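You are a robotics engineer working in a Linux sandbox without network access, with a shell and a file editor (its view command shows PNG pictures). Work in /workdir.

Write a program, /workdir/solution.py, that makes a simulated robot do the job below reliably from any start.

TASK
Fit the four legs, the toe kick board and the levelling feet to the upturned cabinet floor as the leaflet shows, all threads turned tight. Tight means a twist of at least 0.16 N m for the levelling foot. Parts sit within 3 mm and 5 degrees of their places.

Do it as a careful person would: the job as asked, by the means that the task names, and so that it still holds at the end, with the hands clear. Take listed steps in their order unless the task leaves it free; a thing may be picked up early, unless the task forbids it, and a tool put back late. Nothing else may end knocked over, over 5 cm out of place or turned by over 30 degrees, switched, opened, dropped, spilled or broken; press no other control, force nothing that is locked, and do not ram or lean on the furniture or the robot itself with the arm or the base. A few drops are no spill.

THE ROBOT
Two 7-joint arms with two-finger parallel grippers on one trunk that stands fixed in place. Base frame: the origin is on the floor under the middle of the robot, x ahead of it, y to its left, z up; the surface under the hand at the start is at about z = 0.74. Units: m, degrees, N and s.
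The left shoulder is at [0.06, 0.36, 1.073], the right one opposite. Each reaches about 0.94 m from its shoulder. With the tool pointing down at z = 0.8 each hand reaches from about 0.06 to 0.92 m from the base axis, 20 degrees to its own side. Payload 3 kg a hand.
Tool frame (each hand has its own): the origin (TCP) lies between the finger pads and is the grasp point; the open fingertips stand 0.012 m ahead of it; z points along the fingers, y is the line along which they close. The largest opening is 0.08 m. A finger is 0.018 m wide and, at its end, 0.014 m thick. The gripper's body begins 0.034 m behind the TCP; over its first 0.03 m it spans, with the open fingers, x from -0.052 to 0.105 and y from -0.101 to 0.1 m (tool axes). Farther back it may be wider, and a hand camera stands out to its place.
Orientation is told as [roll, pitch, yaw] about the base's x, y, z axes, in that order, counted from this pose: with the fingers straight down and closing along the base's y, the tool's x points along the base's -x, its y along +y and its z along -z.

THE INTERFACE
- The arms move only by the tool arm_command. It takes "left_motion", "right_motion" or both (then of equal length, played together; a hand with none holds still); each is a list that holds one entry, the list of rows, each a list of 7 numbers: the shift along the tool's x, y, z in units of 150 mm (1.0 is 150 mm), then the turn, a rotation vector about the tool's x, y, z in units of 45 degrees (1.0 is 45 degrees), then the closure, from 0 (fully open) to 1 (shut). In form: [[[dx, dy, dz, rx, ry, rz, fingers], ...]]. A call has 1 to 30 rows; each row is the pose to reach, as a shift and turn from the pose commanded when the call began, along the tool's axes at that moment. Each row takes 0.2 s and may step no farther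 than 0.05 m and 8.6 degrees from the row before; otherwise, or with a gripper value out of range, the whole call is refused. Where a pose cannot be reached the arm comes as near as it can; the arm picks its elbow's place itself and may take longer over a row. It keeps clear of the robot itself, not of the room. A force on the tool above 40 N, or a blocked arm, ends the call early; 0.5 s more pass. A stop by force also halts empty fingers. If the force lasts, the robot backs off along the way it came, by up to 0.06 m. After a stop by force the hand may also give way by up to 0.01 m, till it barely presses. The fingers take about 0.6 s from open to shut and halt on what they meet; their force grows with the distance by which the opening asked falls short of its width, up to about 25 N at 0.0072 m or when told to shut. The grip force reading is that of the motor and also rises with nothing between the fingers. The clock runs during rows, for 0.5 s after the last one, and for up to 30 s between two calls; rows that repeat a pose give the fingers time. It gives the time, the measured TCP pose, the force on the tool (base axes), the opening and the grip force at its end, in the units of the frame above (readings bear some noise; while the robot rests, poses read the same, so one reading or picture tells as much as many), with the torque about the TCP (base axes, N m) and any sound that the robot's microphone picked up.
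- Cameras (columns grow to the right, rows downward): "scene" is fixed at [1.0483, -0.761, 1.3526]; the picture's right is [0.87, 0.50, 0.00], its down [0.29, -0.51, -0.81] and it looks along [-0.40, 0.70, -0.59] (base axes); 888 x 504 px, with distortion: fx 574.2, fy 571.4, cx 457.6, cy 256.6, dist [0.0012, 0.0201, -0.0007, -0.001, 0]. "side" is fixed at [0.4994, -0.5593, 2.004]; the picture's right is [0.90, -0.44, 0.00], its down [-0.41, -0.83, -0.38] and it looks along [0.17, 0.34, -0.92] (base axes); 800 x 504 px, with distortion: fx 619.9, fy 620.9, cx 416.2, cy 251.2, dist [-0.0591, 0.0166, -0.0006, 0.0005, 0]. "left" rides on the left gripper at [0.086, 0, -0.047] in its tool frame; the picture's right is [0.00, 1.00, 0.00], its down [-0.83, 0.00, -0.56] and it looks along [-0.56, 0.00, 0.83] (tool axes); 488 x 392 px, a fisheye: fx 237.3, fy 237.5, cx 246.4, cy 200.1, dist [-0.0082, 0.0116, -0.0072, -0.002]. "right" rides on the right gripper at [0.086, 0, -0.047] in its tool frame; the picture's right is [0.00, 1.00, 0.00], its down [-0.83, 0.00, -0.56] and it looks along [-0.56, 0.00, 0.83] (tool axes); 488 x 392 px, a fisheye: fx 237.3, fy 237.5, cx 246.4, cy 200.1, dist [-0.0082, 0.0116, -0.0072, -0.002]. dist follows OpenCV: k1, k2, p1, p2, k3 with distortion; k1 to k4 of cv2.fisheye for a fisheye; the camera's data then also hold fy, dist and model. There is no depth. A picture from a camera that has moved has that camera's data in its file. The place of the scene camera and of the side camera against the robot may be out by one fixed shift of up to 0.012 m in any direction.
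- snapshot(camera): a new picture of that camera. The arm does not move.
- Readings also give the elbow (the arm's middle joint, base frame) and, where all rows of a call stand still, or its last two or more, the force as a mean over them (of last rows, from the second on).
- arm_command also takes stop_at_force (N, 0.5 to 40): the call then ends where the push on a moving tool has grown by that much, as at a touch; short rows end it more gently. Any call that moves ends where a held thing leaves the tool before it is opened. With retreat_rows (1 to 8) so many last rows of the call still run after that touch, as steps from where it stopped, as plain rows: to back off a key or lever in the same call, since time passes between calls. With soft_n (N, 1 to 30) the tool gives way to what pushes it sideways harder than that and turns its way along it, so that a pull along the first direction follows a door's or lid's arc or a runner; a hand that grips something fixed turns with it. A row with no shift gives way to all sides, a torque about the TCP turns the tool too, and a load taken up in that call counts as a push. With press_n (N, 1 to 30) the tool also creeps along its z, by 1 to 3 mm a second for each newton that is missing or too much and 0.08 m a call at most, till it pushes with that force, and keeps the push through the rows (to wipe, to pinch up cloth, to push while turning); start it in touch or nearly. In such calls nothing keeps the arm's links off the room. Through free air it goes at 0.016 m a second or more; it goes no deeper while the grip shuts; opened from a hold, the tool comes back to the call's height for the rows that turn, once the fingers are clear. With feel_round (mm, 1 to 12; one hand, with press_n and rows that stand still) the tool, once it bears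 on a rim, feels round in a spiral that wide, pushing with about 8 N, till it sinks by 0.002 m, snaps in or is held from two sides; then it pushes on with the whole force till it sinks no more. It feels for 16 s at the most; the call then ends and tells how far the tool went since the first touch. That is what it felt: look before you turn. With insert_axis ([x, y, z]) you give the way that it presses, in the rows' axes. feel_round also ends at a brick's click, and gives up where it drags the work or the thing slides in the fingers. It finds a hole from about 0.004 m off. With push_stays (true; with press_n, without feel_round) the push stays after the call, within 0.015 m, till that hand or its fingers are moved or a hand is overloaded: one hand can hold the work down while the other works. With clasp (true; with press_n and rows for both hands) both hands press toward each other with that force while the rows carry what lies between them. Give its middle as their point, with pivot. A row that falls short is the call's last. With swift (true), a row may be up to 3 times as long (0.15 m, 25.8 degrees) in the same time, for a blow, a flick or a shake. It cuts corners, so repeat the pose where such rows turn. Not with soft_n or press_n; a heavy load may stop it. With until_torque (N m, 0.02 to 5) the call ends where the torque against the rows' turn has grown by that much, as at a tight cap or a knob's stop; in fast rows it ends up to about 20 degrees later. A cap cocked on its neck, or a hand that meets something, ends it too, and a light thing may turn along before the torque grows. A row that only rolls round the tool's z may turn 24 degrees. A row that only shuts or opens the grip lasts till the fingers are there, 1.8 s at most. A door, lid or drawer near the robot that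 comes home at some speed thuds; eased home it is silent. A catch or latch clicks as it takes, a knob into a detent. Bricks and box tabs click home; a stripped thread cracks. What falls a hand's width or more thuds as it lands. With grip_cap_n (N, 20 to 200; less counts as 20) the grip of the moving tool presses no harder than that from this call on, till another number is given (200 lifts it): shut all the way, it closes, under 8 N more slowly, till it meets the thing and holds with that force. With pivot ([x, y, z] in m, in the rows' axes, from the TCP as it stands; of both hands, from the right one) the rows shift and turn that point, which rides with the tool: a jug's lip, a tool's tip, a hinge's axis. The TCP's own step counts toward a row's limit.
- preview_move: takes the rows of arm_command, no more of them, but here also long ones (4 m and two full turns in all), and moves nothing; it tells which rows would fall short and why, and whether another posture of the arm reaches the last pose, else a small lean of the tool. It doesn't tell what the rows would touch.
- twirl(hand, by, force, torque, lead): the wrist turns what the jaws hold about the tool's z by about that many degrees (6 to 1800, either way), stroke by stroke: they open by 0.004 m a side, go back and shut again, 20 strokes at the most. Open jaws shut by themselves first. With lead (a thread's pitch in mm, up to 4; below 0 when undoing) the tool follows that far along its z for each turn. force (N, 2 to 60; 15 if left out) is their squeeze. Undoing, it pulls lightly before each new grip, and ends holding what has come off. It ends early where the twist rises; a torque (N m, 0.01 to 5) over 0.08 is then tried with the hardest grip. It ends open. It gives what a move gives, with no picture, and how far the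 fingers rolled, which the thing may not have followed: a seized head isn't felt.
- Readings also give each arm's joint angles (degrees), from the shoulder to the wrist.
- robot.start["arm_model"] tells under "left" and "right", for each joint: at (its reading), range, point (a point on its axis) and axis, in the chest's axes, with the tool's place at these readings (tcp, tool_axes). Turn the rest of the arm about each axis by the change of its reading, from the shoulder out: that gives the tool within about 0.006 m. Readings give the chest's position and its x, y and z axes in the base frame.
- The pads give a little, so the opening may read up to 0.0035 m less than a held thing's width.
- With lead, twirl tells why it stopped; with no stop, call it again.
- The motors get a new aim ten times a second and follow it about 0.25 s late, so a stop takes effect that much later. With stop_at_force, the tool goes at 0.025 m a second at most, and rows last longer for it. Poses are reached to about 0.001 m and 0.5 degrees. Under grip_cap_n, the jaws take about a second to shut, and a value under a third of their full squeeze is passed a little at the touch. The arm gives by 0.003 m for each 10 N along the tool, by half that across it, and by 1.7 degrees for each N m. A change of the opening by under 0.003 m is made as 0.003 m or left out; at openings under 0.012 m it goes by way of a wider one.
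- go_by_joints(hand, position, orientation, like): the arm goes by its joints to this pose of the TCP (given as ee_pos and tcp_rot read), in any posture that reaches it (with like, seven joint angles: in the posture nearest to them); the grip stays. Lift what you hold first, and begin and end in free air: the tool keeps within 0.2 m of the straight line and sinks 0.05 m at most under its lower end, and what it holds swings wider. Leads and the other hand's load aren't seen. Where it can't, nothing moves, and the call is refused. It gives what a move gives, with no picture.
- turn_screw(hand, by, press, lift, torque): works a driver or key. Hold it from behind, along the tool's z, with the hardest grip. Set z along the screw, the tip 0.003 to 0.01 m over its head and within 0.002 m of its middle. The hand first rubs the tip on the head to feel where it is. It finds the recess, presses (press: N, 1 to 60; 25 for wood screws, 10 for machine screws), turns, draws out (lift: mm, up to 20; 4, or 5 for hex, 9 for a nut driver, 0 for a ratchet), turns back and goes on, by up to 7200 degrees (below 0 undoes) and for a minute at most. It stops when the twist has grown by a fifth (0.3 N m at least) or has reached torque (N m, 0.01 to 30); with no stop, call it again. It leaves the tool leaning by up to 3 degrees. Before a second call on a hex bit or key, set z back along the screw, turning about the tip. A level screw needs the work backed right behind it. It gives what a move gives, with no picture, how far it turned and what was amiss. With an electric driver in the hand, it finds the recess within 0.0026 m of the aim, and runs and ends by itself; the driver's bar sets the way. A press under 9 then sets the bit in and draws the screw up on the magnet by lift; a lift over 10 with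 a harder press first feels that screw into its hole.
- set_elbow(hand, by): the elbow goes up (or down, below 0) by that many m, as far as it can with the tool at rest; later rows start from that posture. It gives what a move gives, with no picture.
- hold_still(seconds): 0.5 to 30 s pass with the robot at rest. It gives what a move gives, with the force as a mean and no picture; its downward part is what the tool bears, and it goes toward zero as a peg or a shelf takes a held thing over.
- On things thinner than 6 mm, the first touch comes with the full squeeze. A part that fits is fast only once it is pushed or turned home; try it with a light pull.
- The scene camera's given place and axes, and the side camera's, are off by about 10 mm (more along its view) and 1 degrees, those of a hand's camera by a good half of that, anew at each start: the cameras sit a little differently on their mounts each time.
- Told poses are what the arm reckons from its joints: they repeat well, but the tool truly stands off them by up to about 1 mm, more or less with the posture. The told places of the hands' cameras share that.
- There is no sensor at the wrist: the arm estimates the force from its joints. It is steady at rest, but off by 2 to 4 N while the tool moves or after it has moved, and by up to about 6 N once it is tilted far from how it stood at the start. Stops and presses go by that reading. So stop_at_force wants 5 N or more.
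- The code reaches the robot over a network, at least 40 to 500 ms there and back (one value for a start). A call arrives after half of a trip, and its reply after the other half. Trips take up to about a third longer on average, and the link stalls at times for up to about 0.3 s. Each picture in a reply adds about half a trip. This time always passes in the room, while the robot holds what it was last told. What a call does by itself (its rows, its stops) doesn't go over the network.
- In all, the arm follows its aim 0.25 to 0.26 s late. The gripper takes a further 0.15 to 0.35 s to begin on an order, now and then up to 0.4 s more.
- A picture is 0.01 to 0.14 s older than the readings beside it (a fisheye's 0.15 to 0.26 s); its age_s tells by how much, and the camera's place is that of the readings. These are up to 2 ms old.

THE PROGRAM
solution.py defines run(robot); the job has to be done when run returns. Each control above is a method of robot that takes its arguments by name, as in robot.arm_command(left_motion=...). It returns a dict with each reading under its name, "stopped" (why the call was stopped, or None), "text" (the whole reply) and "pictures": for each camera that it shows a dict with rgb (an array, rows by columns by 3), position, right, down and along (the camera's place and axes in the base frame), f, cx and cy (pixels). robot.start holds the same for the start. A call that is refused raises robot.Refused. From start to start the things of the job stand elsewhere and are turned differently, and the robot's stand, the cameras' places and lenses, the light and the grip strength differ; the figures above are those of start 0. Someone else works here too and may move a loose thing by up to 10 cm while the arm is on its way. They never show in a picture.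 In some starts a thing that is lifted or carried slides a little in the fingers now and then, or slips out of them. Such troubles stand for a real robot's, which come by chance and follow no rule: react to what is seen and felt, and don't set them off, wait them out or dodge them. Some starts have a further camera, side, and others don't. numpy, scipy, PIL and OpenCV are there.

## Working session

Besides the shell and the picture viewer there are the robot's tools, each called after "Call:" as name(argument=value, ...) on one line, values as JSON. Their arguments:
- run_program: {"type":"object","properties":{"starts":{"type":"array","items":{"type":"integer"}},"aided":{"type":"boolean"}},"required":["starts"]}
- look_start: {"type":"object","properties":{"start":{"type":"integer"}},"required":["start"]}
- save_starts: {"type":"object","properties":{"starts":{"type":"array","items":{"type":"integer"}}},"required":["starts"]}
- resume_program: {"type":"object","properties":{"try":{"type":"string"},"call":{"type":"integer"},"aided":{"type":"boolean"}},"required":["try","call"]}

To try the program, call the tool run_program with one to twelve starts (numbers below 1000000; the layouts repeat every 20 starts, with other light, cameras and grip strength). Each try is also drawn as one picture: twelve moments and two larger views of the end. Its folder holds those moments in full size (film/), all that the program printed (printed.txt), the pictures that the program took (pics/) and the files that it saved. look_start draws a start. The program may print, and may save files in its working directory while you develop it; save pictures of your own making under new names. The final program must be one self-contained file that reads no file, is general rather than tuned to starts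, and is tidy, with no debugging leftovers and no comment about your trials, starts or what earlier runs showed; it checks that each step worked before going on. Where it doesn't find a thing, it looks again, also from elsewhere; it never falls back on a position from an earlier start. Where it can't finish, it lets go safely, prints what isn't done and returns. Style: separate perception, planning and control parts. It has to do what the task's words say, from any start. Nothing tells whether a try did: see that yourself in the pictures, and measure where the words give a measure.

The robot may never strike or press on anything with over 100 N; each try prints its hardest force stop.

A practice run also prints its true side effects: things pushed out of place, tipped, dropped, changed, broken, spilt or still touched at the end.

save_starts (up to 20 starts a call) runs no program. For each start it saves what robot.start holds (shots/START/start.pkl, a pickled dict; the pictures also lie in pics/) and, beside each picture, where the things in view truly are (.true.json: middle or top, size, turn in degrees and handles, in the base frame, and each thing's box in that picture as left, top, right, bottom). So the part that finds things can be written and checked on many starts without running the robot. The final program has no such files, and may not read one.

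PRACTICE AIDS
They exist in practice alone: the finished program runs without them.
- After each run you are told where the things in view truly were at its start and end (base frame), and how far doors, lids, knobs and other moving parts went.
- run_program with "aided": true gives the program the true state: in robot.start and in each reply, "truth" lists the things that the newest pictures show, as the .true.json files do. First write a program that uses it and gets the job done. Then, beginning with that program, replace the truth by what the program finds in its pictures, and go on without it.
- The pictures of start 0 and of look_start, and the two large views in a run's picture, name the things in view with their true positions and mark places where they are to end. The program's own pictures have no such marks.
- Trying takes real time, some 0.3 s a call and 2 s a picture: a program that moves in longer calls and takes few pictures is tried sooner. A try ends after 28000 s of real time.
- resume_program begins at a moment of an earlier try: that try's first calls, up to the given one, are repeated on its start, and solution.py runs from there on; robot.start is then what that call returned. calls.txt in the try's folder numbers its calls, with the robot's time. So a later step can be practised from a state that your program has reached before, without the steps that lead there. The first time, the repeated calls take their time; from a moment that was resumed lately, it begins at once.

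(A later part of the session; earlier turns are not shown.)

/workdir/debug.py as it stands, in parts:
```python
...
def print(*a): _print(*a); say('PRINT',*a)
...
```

Call:
run_program(starts=[171,172,173,174,175,176,177,178,179,180])

```text
start 171: the program ran to its end; ended at 821 s after 437 calls; force stops 0; side effects: none; picture: runs/080_start171/film.png
truly, at the start (base frame, m): cabinet floor middle [0.771, -0.167, 0.76], turned -76.0 degrees; cabinet leg middle [0.655, 0.135, 0.798], turned -90.0 degrees; cabinet leg middle [0.725, 0.135, 0.798], turned -90.0 degrees; cabinet leg middle [0.795, 0.135, 0.798], turned -90.0 degrees; cabinet leg middle [0.865, 0.135, 0.798], turned -90.0 degrees; toe kick board middle [0.76, -0.472, 0.794], turned -180.0 degrees; levelling foot middle [0.655, 0.065, 0.765], turned -90.0 degrees; levelling foot middle [0.725, 0.065, 0.765], turned -90.0 degrees; levelling foot middle [0.795, 0.065, 0.765], turned -90.0 degrees; levelling foot middle [0.865, 0.065, 0.765], turned -90.0 degrees
truly, at the end (base frame, m): cabinet floor middle [0.696, -0.198, 0.76], turned -90.0 degrees; cabinet leg middle [0.771, -0.303, 0.808], turned -92.0 degrees; cabinet leg middle [0.621, -0.303, 0.808], turned -92.0 degrees; cabinet leg middle [0.621, -0.093, 0.808], turned -92.0 degrees; cabinet leg middle [0.771, -0.093, 0.808], turned -92.0 degrees; toe kick board middle [0.784, -0.198, 0.804], turned -90.0 degrees; levelling foot middle [0.771, -0.303, 0.848], turned -122.0 degrees; levelling foot middle [0.621, -0.303, 0.848], turned -121.0 degrees; levelling foot middle [0.621, -0.093, 0.848], turned -94.0 degrees; levelling foot middle [0.771, -0.093, 0.848], turned -92.0 degrees

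start 172: the program ran to its end; ended at 837 s after 433 calls; force stops 0; side effects: none; picture: runs/080_start172/film.png
truly, at the start (base frame, m): cabinet floor middle [0.774, -0.17, 0.76], turned -91.0 degrees; cabinet leg middle [0.655, 0.135, 0.798], turned -90.0 degrees; cabinet leg middle [0.725, 0.135, 0.798], turned -90.0 degrees; cabinet leg middle [0.795, 0.135, 0.798], turned -90.0 degrees; cabinet leg middle [0.865, 0.135, 0.798], turned -90.0 degrees; toe kick board middle [0.76, -0.472, 0.794], turned -180.0 degrees; levelling foot middle [0.655, 0.065, 0.765], turned -90.0 degrees; levelling foot middle [0.725, 0.065, 0.765], turned -90.0 degrees; levelling foot middle [0.795, 0.065, 0.765], turned -90.0 degrees; levelling foot middle [0.865, 0.065, 0.765], turned -90.0 degrees
truly, at the end (base frame, m): cabinet floor middle [0.697, -0.2, 0.76], turned -90.0 degrees; cabinet leg middle [0.771, -0.306, 0.808], turned -92.0 degrees; cabinet leg middle [0.621, -0.305, 0.808], turned -93.0 degrees; cabinet leg middle [0.623, -0.095, 0.808], turned -93.0 degrees; cabinet leg middle [0.773, -0.096, 0.808], turned -93.0 degrees; toe kick board middle [0.784, -0.201, 0.804], turned -90.0 degrees; levelling foot middle [0.621, -0.305, 0.848], turned -92.0 degrees; levelling foot middle [0.771, -0.306, 0.848], turned -122.0 degrees; levelling foot middle [0.623, -0.095, 0.848], turned -122.0 degrees; levelling foot middle [0.773, -0.096, 0.848], turned -91.0 degrees

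start 173: the program ran to its end; ended at 829 s after 448 calls; force stops 0; side effects: none; picture: runs/080_start173/film.png
truly, at the start (base frame, m): cabinet floor middle [0.74, -0.196, 0.76], turned -93.0 degrees; cabinet leg middle [0.655, 0.135, 0.798], turned -90.0 degrees; cabinet leg middle [0.725, 0.135, 0.798], turned -90.0 degrees; cabinet leg middle [0.795, 0.135, 0.798], turned -90.0 degrees; cabinet leg middle [0.865, 0.135, 0.798], turned -90.0 degrees; toe kick board middle [0.76, -0.472, 0.794], turned -180.0 degrees; levelling foot middle [0.655, 0.065, 0.765], turned -90.0 degrees; levelling foot middle [0.725, 0.065, 0.765], turned -90.0 degrees; levelling foot middle [0.795, 0.065, 0.765], turned -90.0 degrees; levelling foot middle [0.865, 0.065, 0.765], turned -90.0 degrees
truly, at the end (base frame, m): cabinet floor middle [0.702, -0.213, 0.76], turned -90.0 degrees; cabinet leg middle [0.627, -0.318, 0.808], turned -92.0 degrees; cabinet leg middle [0.777, -0.318, 0.808], turned -90.0 degrees; cabinet leg middle [0.627, -0.108, 0.808], turned -92.0 degrees; cabinet leg middle [0.777, -0.109, 0.808], turned -92.0 degrees; toe kick board middle [0.79, -0.213, 0.804], turned -90.0 degrees; levelling foot middle [0.627, -0.318, 0.848], turned -122.0 degrees; levelling foot middle [0.777, -0.318, 0.848], turned -120.0 degrees; levelling foot middle [0.627, -0.108, 0.848], turned -123.0 degrees; levelling foot middle [0.777, -0.109, 0.848], turned -92.0 degrees

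start 174: the program ran to its end; ended at 826 s after 438 calls; force stops 0; side effects: none; picture: runs/080_start174/film.png
truly, at the start (base frame, m): cabinet floor middle [0.742, -0.221, 0.76], turned -72.0 degrees; cabinet leg middle [0.655, 0.135, 0.798], turned -90.0 degrees; cabinet leg middle [0.725, 0.135, 0.798], turned -90.0 degrees; cabinet leg middle [0.795, 0.135, 0.798], turned -90.0 degrees; cabinet leg middle [0.865, 0.135, 0.798], turned -90.0 degrees; toe kick board middle [0.76, -0.473, 0.794], turned 180.0 degrees; levelling foot middle [0.655, 0.065, 0.765], turned -90.0 degrees; levelling foot middle [0.725, 0.065, 0.765], turned -90.0 degrees; levelling foot middle [0.795, 0.065, 0.765], turned -90.0 degrees; levelling foot middle [0.865, 0.065, 0.765], turned -90.0 degrees
truly, at the end (base frame, m): cabinet floor middle [0.701, -0.212, 0.76], turned -89.0 degrees; cabinet leg middle [0.628, -0.318, 0.808], turned -89.0 degrees; cabinet leg middle [0.778, -0.316, 0.808], turned -89.0 degrees; cabinet leg middle [0.625, -0.108, 0.808], turned -91.0 degrees; cabinet leg middle [0.775, -0.106, 0.808], turned -91.0 degrees; toe kick board middle [0.789, -0.211, 0.804], turned -89.0 degrees; levelling foot middle [0.628, -0.318, 0.848], turned -118.0 degrees; levelling foot middle [0.778, -0.316, 0.848], turned -119.0 degrees; levelling foot middle [0.625, -0.108, 0.848], turned -121.0 degrees; levelling foot middle [0.775, -0.106, 0.848], turned -121.0 degrees

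start 175: the program ran to its end; ended at 1018 s after 490 calls; force stops 0; side effects: none; picture: runs/080_start175/film.png
truly, at the start (base frame, m): cabinet floor middle [0.767, -0.201, 0.76], turned -114.0 degrees; cabinet leg middle [0.655, 0.135, 0.798], turned -90.0 degrees; cabinet leg middle [0.725, 0.135, 0.798], turned -90.0 degrees; cabinet leg middle [0.795, 0.135, 0.798], turned -90.0 degrees; cabinet leg middle [0.865, 0.135, 0.798], turned -90.0 degrees; toe kick board middle [0.76, -0.473, 0.794], turned 180.0 degrees; levelling foot middle [0.655, 0.065, 0.765], turned -90.0 degrees; levelling foot middle [0.725, 0.065, 0.765], turned -90.0 degrees; levelling foot middle [0.795, 0.065, 0.765], turned -90.0 degrees; levelling foot middle [0.865, 0.065, 0.765], turned -90.0 degrees
truly, at the end (base frame, m): cabinet floor middle [0.704, -0.216, 0.76], turned -92.0 degrees; cabinet leg middle [0.625, -0.318, 0.808], turned -94.0 degrees; cabinet leg middle [0.775, -0.324, 0.808], turned -93.0 degrees; cabinet leg middle [0.633, -0.108, 0.808], turned -94.0 degrees; cabinet leg middle [0.783, -0.114, 0.808], turned -94.0 degrees; toe kick board middle [0.791, -0.219, 0.804], turned -92.0 degrees; levelling foot middle [0.625, -0.318, 0.848], turned -125.0 degrees; levelling foot middle [0.775, -0.324, 0.848], turned -121.0 degrees; levelling foot middle [0.633, -0.108, 0.848], turned -124.0 degrees; levelling foot middle [0.783, -0.114, 0.848], turned -128.0 degrees
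Trying again: the foot left the fingers

start 176: the program ran to its end; ended at 868 s after 471 calls; force stops 0; side effects: none; picture: runs/080_start176/film.png
truly, at the start (base frame, m): cabinet floor middle [0.767, -0.167, 0.76], turned -85.0 degrees; cabinet leg middle [0.655, 0.135, 0.798], turned -90.0 degrees; cabinet leg middle [0.725, 0.135, 0.798], turned -90.0 degrees; cabinet leg middle [0.795, 0.135, 0.798], turned -90.0 degrees; cabinet leg middle [0.865, 0.135, 0.798], turned -90.0 degrees; toe kick board middle [0.76, -0.473, 0.794], turned 180.0 degrees; levelling foot middle [0.655, 0.065, 0.765], turned -90.0 degrees; levelling foot middle [0.725, 0.065, 0.765], turned -90.0 degrees; levelling foot middle [0.795, 0.065, 0.765], turned -90.0 degrees; levelling foot middle [0.865, 0.065, 0.765], turned -90.0 degrees
truly, at the end (base frame, m): cabinet floor middle [0.698, -0.208, 0.76], turned -90.0 degrees; cabinet leg middle [0.622, -0.313, 0.808], turned -93.0 degrees; cabinet leg middle [0.773, -0.314, 0.808], turned -90.0 degrees; cabinet leg middle [0.624, -0.103, 0.808], turned -93.0 degrees; cabinet leg middle [0.774, -0.104, 0.808], turned -92.0 degrees; toe kick board middle [0.786, -0.209, 0.804], turned -90.0 degrees; levelling foot middle [0.622, -0.313, 0.848], turned -128.0 degrees; levelling foot middle [0.773, -0.314, 0.848], turned -120.0 degrees; levelling foot middle [0.624, -0.103, 0.848], turned -125.0 degrees; levelling foot middle [0.774, -0.104, 0.848], turned -121.0 degrees
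Trying again: the leg left the fingers

start 177: the program ran to its end; ended at 891 s after 456 calls; force stops 0; side effects: none; picture: runs/080_start177/film.png
truly, at the start (base frame, m): cabinet floor middle [0.749, -0.182, 0.76], turned -82.0 degrees; cabinet leg middle [0.655, 0.135, 0.798], turned -90.0 degrees; cabinet leg middle [0.725, 0.135, 0.798], turned -90.0 degrees; cabinet leg middle [0.795, 0.135, 0.798], turned -90.0 degrees; cabinet leg middle [0.865, 0.135, 0.798], turned -90.0 degrees; toe kick board middle [0.76, -0.473, 0.794], turned 180.0 degrees; levelling foot middle [0.655, 0.065, 0.765], turned -90.0 degrees; levelling foot middle [0.725, 0.065, 0.765], turned -90.0 degrees; levelling foot middle [0.795, 0.065, 0.765], turned -90.0 degrees; levelling foot middle [0.865, 0.065, 0.765], turned -90.0 degrees
truly, at the end (base frame, m): cabinet floor middle [0.698, -0.211, 0.76], turned -90.0 degrees; cabinet leg middle [0.624, -0.316, 0.808], turned -92.0 degrees; cabinet leg middle [0.774, -0.316, 0.808], turned -92.0 degrees; cabinet leg middle [0.623, -0.106, 0.808], turned -92.0 degrees; cabinet leg middle [0.773, -0.106, 0.808], turned -92.0 degrees; toe kick board middle [0.786, -0.21, 0.804], turned -90.0 degrees; levelling foot middle [0.624, -0.316, 0.848], turned -152.0 degrees; levelling foot middle [0.774, -0.316, 0.848], turned -121.0 degrees; levelling foot middle [0.623, -0.106, 0.848], turned -122.0 degrees; levelling foot middle [0.773, -0.106, 0.848], turned -94.0 degrees

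start 178: the program ran to its end; ended at 1027 s after 461 calls; force stops 0; side effects: none; picture: runs/080_start178/film.png
truly, at the start (base frame, m): cabinet floor middle [0.776, -0.198, 0.76], turned -108.0 degrees; cabinet leg middle [0.655, 0.135, 0.798], turned -90.0 degrees; cabinet leg middle [0.725, 0.135, 0.798], turned -90.0 degrees; cabinet leg middle [0.795, 0.135, 0.798], turned -90.0 degrees; cabinet leg middle [0.865, 0.135, 0.798], turned -90.0 degrees; toe kick board middle [0.76, -0.473, 0.794], turned 180.0 degrees; levelling foot middle [0.655, 0.065, 0.765], turned -90.0 degrees; levelling foot middle [0.725, 0.065, 0.765], turned -90.0 degrees; levelling foot middle [0.795, 0.065, 0.765], turned -90.0 degrees; levelling foot middle [0.865, 0.065, 0.765], turned -90.0 degrees
truly, at the end (base frame, m): cabinet floor middle [0.703, -0.213, 0.76], turned -93.0 degrees; cabinet leg middle [0.623, -0.313, 0.808], turned -95.0 degrees; cabinet leg middle [0.772, -0.321, 0.808], turned -93.0 degrees; cabinet leg middle [0.634, -0.104, 0.808], turned -95.0 degrees; cabinet leg middle [0.784, -0.112, 0.808], turned -95.0 degrees; toe kick board middle [0.79, -0.217, 0.804], turned -93.0 degrees; levelling foot middle [0.772, -0.321, 0.848], turned -122.0 degrees; levelling foot middle [0.623, -0.313, 0.848], turned -95.0 degrees; levelling foot middle [0.634, -0.104, 0.848], turned -125.0 degrees; levelling foot middle [0.784, -0.112, 0.848], turned -95.0 degrees
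Trying again: the floor is not where it was

start 179: the program ran to its end; ended at 813 s after 434 calls; force stops 0; side effects: none; picture: runs/080_start179/film.png
truly, at the start (base frame, m): cabinet floor middle [0.763, -0.176, 0.76], turned -67.0 degrees; cabinet leg middle [0.655, 0.135, 0.798], turned -90.0 degrees; cabinet leg middle [0.725, 0.135, 0.798], turned -90.0 degrees; cabinet leg middle [0.795, 0.135, 0.798], turned -90.0 degrees; cabinet leg middle [0.865, 0.135, 0.798], turned -90.0 degrees; toe kick board middle [0.76, -0.473, 0.794], turned 180.0 degrees; levelling foot middle [0.655, 0.065, 0.765], turned -90.0 degrees; levelling foot middle [0.725, 0.065, 0.765], turned -90.0 degrees; levelling foot middle [0.795, 0.065, 0.765], turned -90.0 degrees; levelling foot middle [0.865, 0.065, 0.765], turned -90.0 degrees
truly, at the end (base frame, m): cabinet floor middle [0.699, -0.209, 0.76], turned -90.0 degrees; cabinet leg middle [0.625, -0.315, 0.808], turned -92.0 degrees; cabinet leg middle [0.775, -0.314, 0.808], turned -91.0 degrees; cabinet leg middle [0.623, -0.105, 0.808], turned -92.0 degrees; cabinet leg middle [0.773, -0.104, 0.808], turned -92.0 degrees; toe kick board middle [0.786, -0.208, 0.804], turned -90.0 degrees; levelling foot middle [0.625, -0.315, 0.848], turned -122.0 degrees; levelling foot middle [0.775, -0.314, 0.848], turned -92.0 degrees; levelling foot middle [0.623, -0.105, 0.848], turned -93.0 degrees; levelling foot middle [0.773, -0.104, 0.848], turned -91.0 degrees

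start 180: the program ran to its end; ended at 1156 s after 565 calls; force stops 0; side effects: none; picture: runs/080_start180/film.png
truly, at the start (base frame, m): cabinet floor middle [0.773, -0.177, 0.76], turned -95.0 degrees; cabinet leg middle [0.655, 0.135, 0.798], turned -90.0 degrees; cabinet leg middle [0.725, 0.135, 0.798], turned -90.0 degrees; cabinet leg middle [0.795, 0.135, 0.798], turned -90.0 degrees; cabinet leg middle [0.865, 0.135, 0.798], turned -90.0 degrees; toe kick board middle [0.76, -0.472, 0.794], turned -180.0 degrees; levelling foot middle [0.655, 0.065, 0.765], turned -90.0 degrees; levelling foot middle [0.725, 0.065, 0.765], turned -90.0 degrees; levelling foot middle [0.795, 0.065, 0.765], turned -90.0 degrees; levelling foot middle [0.865, 0.065, 0.765], turned -90.0 degrees
truly, at the end (base frame, m): cabinet floor middle [0.678, -0.193, 0.76], turned -91.0 degrees; cabinet leg middle [0.602, -0.297, 0.808], turned -93.0 degrees; cabinet leg middle [0.752, -0.298, 0.808], turned -91.0 degrees; cabinet leg middle [0.605, -0.087, 0.808], turned -93.0 degrees; cabinet leg middle [0.755, -0.088, 0.808], turned 89.0 degrees; toe kick board middle [0.766, -0.193, 0.804], turned -91.0 degrees; levelling foot middle [0.602, -0.297, 0.848], turned -122.0 degrees; levelling foot middle [0.752, -0.298, 0.848], turned -119.0 degrees; levelling foot middle [0.605, -0.087, 0.848], turned -124.0 degrees; levelling foot middle [0.755, -0.088, 0.848], turned -122.0 degrees
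Trying again: the leg left the fingers
Trying again: the leg left the fingers
Trying again: the floor is not where it was
```

```bash
cd /workdir; cmp solution.py final_candidate6.py && echo same; ls runs/080_start175 runs/080_start175/film; for s in 171 175 180; do tail -5 runs/080_start$s/calls.txt | cut -c1-200; done
```

```text
same
runs/080_start175:
calls.txt
film
film.png
pics
printed.txt
solution.py

runs/080_start175/film:
00_0s.png
01_43s.png
02_88s.png
03_141s.png
04_178s.png
05_254s.png
06_316s.png
07_437s.png
08_542s.png
09_746s.png
10_876s.png
11_1018s.png
433 811.6 s arm_command
434 811.6 s snapshot
435 816.1 s arm_command
436 816.2 s snapshot
437 821.1 s arm_command
486 1007.8 s arm_command
487 1008.0 s snapshot
488 1012.8 s arm_command
489 1013.1 s snapshot
490 1018.3 s arm_command
561 1145.7 s arm_command
562 1145.9 s snapshot
563 1150.6 s arm_command
564 1150.8 s snapshot
565 1155.9 s arm_command
```

View /workdir/runs/080_start180/film.png

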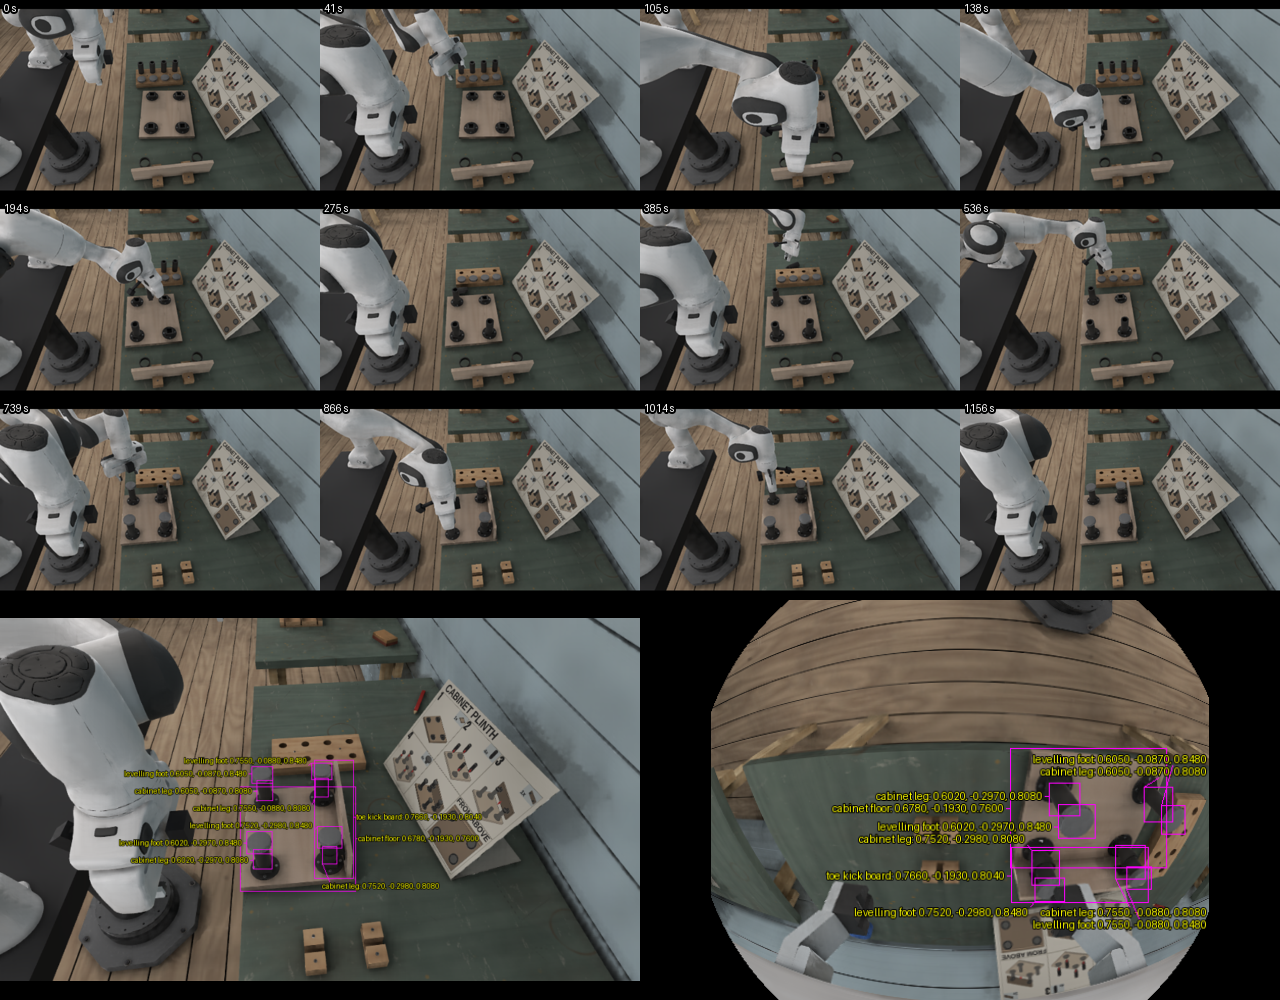

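View /workdir/runs/080_start175/film.png

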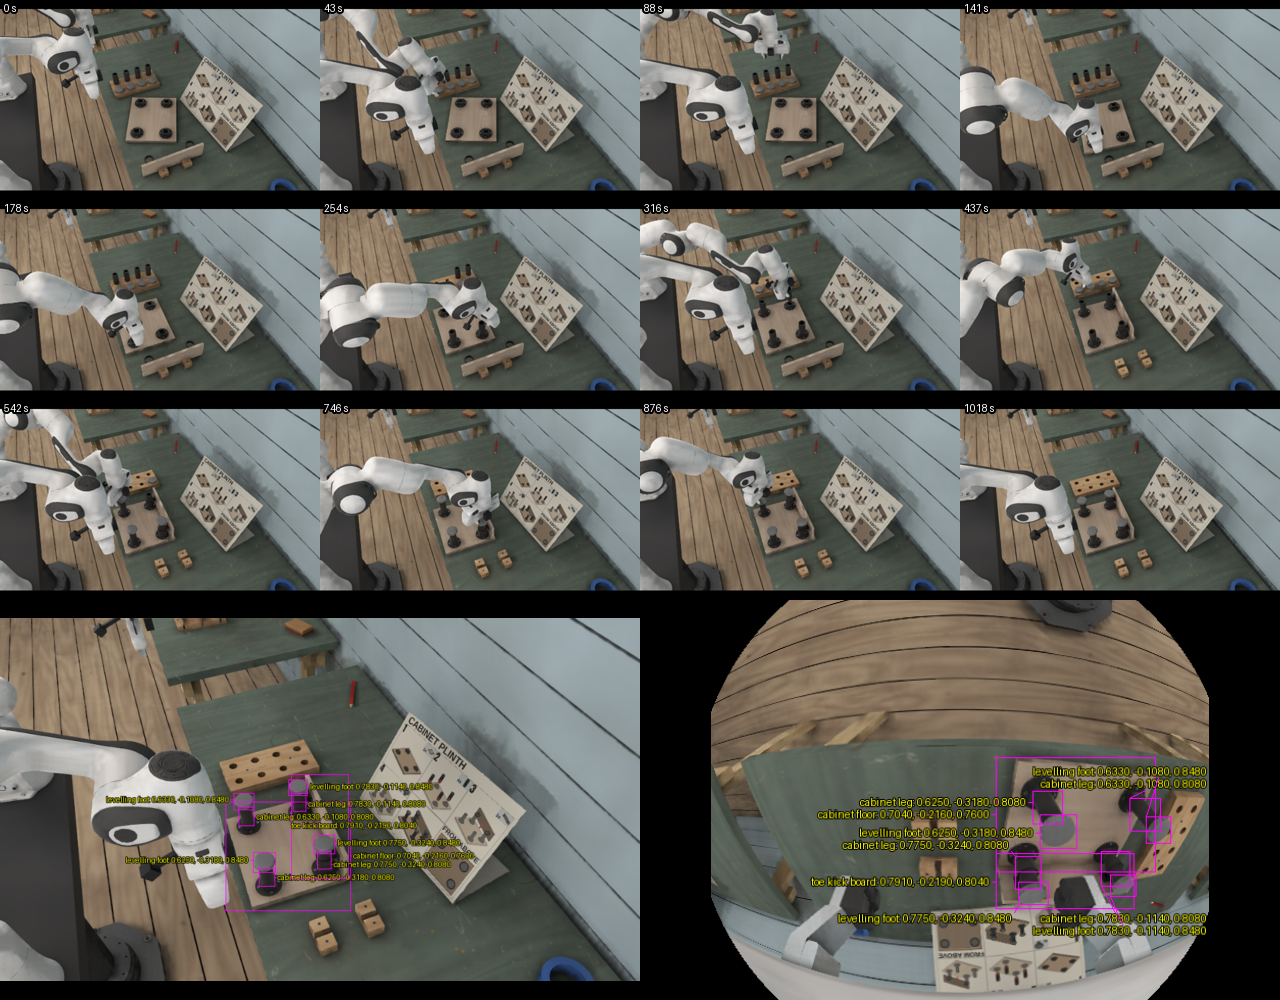

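```bash
cd /workdir && python - <<'EOF'
import numpy as np
# floor, legs, board, feet: (x, y, yaw) as reported at the end of run 080
R={
171:((.696,-.198,-90),[(.771,-.303,-92),(.621,-.303,-92),(.621,-.093,-92),(.771,-.093,-92)],(.784,-.198,-90),[(.771,-.303,-122),(.621,-.303,-121),(.621,-.093,-94),(.771,-.093,-92)]),
172:((.697,-.2,-90),[(.771,-.306,-92),(.621,-.305,-93),(.623,-.095,-93),(.773,-.096,-93)],(.784,-.201,-90),[(.621,-.305,-92),(.771,-.306,-122),(.623,-.095,-122),(.773,-.096,-91)]),
173:((.702,-.213,-90),[(.627,-.318,-92),(.777,-.318,-90),(.627,-.108,-92),(.777,-.109,-92)],(.79,-.213,-90),[(.627,-.318,-122),(.777,-.318,-120),(.627,-.108,-123),(.777,-.109,-92)]),
174:((.701,-.212,-89),[(.628,-.318,-89),(.778,-.316,-89),(.625,-.108,-91),(.775,-.106,-91)],(.789,-.211,-89),[(.628,-.318,-118),(.778,-.316,-119),(.625,-.108,-121),(.775,-.106,-121)]),
175:((.704,-.216,-92),[(.625,-.318,-94),(.775,-.324,-93),(.633,-.108,-94),(.783,-.114,-94)],(.791,-.219,-92),[(.625,-.318,-125),(.775,-.324,-121),(.633,-.108,-124),(.783,-.114,-128)]),
176:((.698,-.208,-90),[(.622,-.313,-93),(.773,-.314,-90),(.624,-.103,-93),(.774,-.104,-92)],(.786,-.209,-90),[(.622,-.313,-128),(.773,-.314,-120),(.624,-.103,-125),(.774,-.104,-121)]),
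177:((.698,-.211,-90),[(.624,-.316,-92),(.774,-.316,-92),(.623,-.106,-92),(.773,-.106,-92)],(.786,-.21,-90),[(.624,-.316,-152),(.774,-.316,-121),(.623,-.106,-122),(.773,-.106,-94)]),
178:((.703,-.213,-93),[(.623,-.313,-95),(.772,-.321,-93),(.634,-.104,-95),(.784,-.112,-95)],(.79,-.217,-93),[(.772,-.321,-122),(.623,-.313,-95),(.634,-.104,-125),(.784,-.112,-95)]),
179:((.699,-.209,-90),[(.625,-.315,-92),(.775,-.314,-91),(.623,-.105,-92),(.773,-.104,-92)],(.786,-.208,-90),[(.625,-.315,-122),(.775,-.314,-92),(.623,-.105,-93),(.773,-.104,-91)]),
180:((.678,-.193,-91),[(.602,-.297,-93),(.752,-.298,-91),(.605,-.087,-93),(.755,-.088,89)],(.766,-.193,-91),[(.602,-.297,-122),(.752,-.298,-119),(.605,-.087,-124),(.755,-.088,-122)])}
w=lambda a,p:(a+p/2)%p-p/2
for s,(f,legs,b,feet) in R.items():
    a=np.radians(f[2]); M=np.array([[np.cos(a),np.sin(a)],[-np.sin(a),np.cos(a)]])
    loc=lambda p:M@(np.array(p[:2])-f[:2])
    off=max(np.linalg.norm(np.abs(loc(l))-[.105,.075]) for l in legs)*1e3
    yaw=max(abs(w(l[2]-f[2],90)) for l in legs)
    short=[int(w(t[2]-min(legs,key=lambda l:np.hypot(l[0]-t[0],l[1]-t[1]))[2],30)) for t in feet]
    print(s,f"legs <= {off:.1f} mm, {yaw:.0f} deg; board",np.round(loc(b)*1e3,1),b[2]-f[2],"; feet short of stop",short)
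EOF
grep -n "#" solution.py | grep -v "# ===\|# ----" | cut -c1-170; grep -n -i -E "trial|start [0-9]|earlier run|debug|truth|pickle|imwrite|open\(" solution.py; grep -n "print(" solution.py; cmp solution.py runs/080_start180/solution.py && echo "counted file == solution.py"
```

```text
171 legs <= 0.0 mm, 2 deg; board [ 0. 88.] 0 ; feet short of stop [0, 1, -2, 0]
172 legs <= 1.4 mm, 3 deg; board [ 1. 87.] 0 ; feet short of stop [1, 0, 1, 2]
173 legs <= 1.0 mm, 2 deg; board [ 0. 88.] 0 ; feet short of stop [0, 0, -1, 0]
174 legs <= 0.9 mm, 2 deg; board [ 0.5 88. ] 0 ; feet short of stop [1, 0, 0, 0]
175 legs <= 0.5 mm, 2 deg; board [-0.  87.1] 0 ; feet short of stop [-1, 2, 0, -4]
176 legs <= 1.4 mm, 3 deg; board [ 1. 88.] 0 ; feet short of stop [-5, 0, -2, 1]
177 legs <= 1.0 mm, 2 deg; board [-1. 88.] 0 ; feet short of stop [0, 1, 0, -2]
178 legs <= 1.0 mm, 2 deg; board [-0.6 87.1] 0 ; feet short of stop [1, 0, 0, 0]
179 legs <= 1.4 mm, 2 deg; board [-1. 87.] 0 ; feet short of stop [0, -1, -1, 1]
180 legs <= 1.5 mm, 2 deg; board [-1.5 88. ] 0 ; feet short of stop [1, 2, -1, -1]
18:# Geometry and the shapes of the things
85:# A solid is a box or an upright cylinder in its thing's frame.
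114:# Origins: the floor's and the rack's at the middle of the top face, a leg's at its shoulder,
115:# a foot's under its disc, the board's in the middle of its plate, the holder's on the table.
116:# An opening is a dark skin on the face that it is in.
138:# Swung out about its upper edge, the board gets its lower edge past the flanges of the sockets.
232:# Perception
235:# Colours against the table top's, as logarithms: brightness, red over blue, green over both.
236:# Each has its usual value and the range of its brightness from shade to gloss.
477:    # Where the table is expected, something unknown may show instead.
488:    # A colourless thing that is about as light as the table shows by its lack of green alone.
504:# How many pixels from an expected edge the real one is looked for, round by round.
726:SEEN, FOUND, WELL_SEEN, CLEARLY_SEEN = 0.5, 0.62, 0.7, 0.8  # shares of the expected edges that show
728:SPIN_DOUBT = 6  # degrees by which one picture may be wrong about the turn of a spigot
824:        if quality < CLEARLY_SEEN:  # wide windows may have caught the edges of something else
956:# Planning
962:HOLD_SLACK = 0.002  # by which a part may lie in the fingers otherwise than planned without spoiling the plan
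963:LANE = 0.7  # how far ahead a part is both well in from the table's edge and well within reach
1112:# The approach is where the fingers shut; the hold is where the tool then is against the part.
1149:# A grasp on a ring is good enough for turning the board over on the table.
1194:AWKWARD = 3.2  # the cost from which on a move is better made in two
1195:TWISTS = (0, 5, -5, 10, -10)  # degrees by which a spigot that jams is tried
1197:# How a part may be laid on the table: by how much it is tipped over when it is let go, how high
1198:# above the table that is, and by how much it is tipped over when it has settled.
1425:# Control
1430:# How far the tool goes in a row.
1595:# The job
1598:TIGHTENING_TORQUE = 0.38  # the 0.16 N m that are asked for, with a wide margin for the error of the reading
1636:            self.passed.clear()  # its fall may have knocked a leg askew
1639:                part.lose()  # the floor may have pushed it along
1898:        if there and distance(start, goal) < 0.03:  # turned on the spot, the floor lags behind the fingers
820:            trial = thing.at(believed, thing.place)
821:            return fit(views, self.known(thing), trial, leeway(trial), windows), trial.pose
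838:        trials = [part.at(raised(part.pose, height), part.place) for height in (0, rise)]
839:        stayed, risen = (fit([view], self.known(part), trial, leeway(trial), WINDOWS[-2:]) for trial in trials)
847:            trial = part.at(pose)
851:            return fit([view], known, trial, freedom * np.array(twists), windows), trial.pose
865:        trials = [board.at(board.pose @ turn(Y, over)) for over in (0, 180)]
867:        kept, turned = (fit([view], self.known(board), trial, twists, CLOSE_WINDOWS + (2, 2)) for trial in trials)
869:            board.pose = trials[1].pose
876:            trial = Thing("leg", leg.pose @ turn(Z, spin), leg.solids[1:2])
878:            return fit(views, known, trial, twists, WINDOWS[1:]), rotation_between(leg.pose, trial.pose)[2]
894:        trial = Thing(thing.kind, None, thing.solids + self.solids_on(thing))
895:        poses = likely_poses(trial, views, known, self.table_area(), 4)
897:        if best_fit(trial, poses + list(guesses), views, known, camera) < FOUND:
901:            if abs(wrap(yaw_of(trial.pose) - facing)) > 90:
902:                trial.pose = trial.pose @ turn(Z, 180)
903:        self.move(thing, trial.pose)
1270:        margin, trials = LEAST_GAP - HOLD_SLACK * bool(holders), 0
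1278:                trials += 1
1279:                if trials > 600:
1625:                print("Trying again:", mishap)
1680:                print("While drawing back:", mishap)
1863:                print("Trying another way:", mishap)
2105:        print(f"Not done, since {reason}: {job.left_to_do()}")
counted file == solution.py
```

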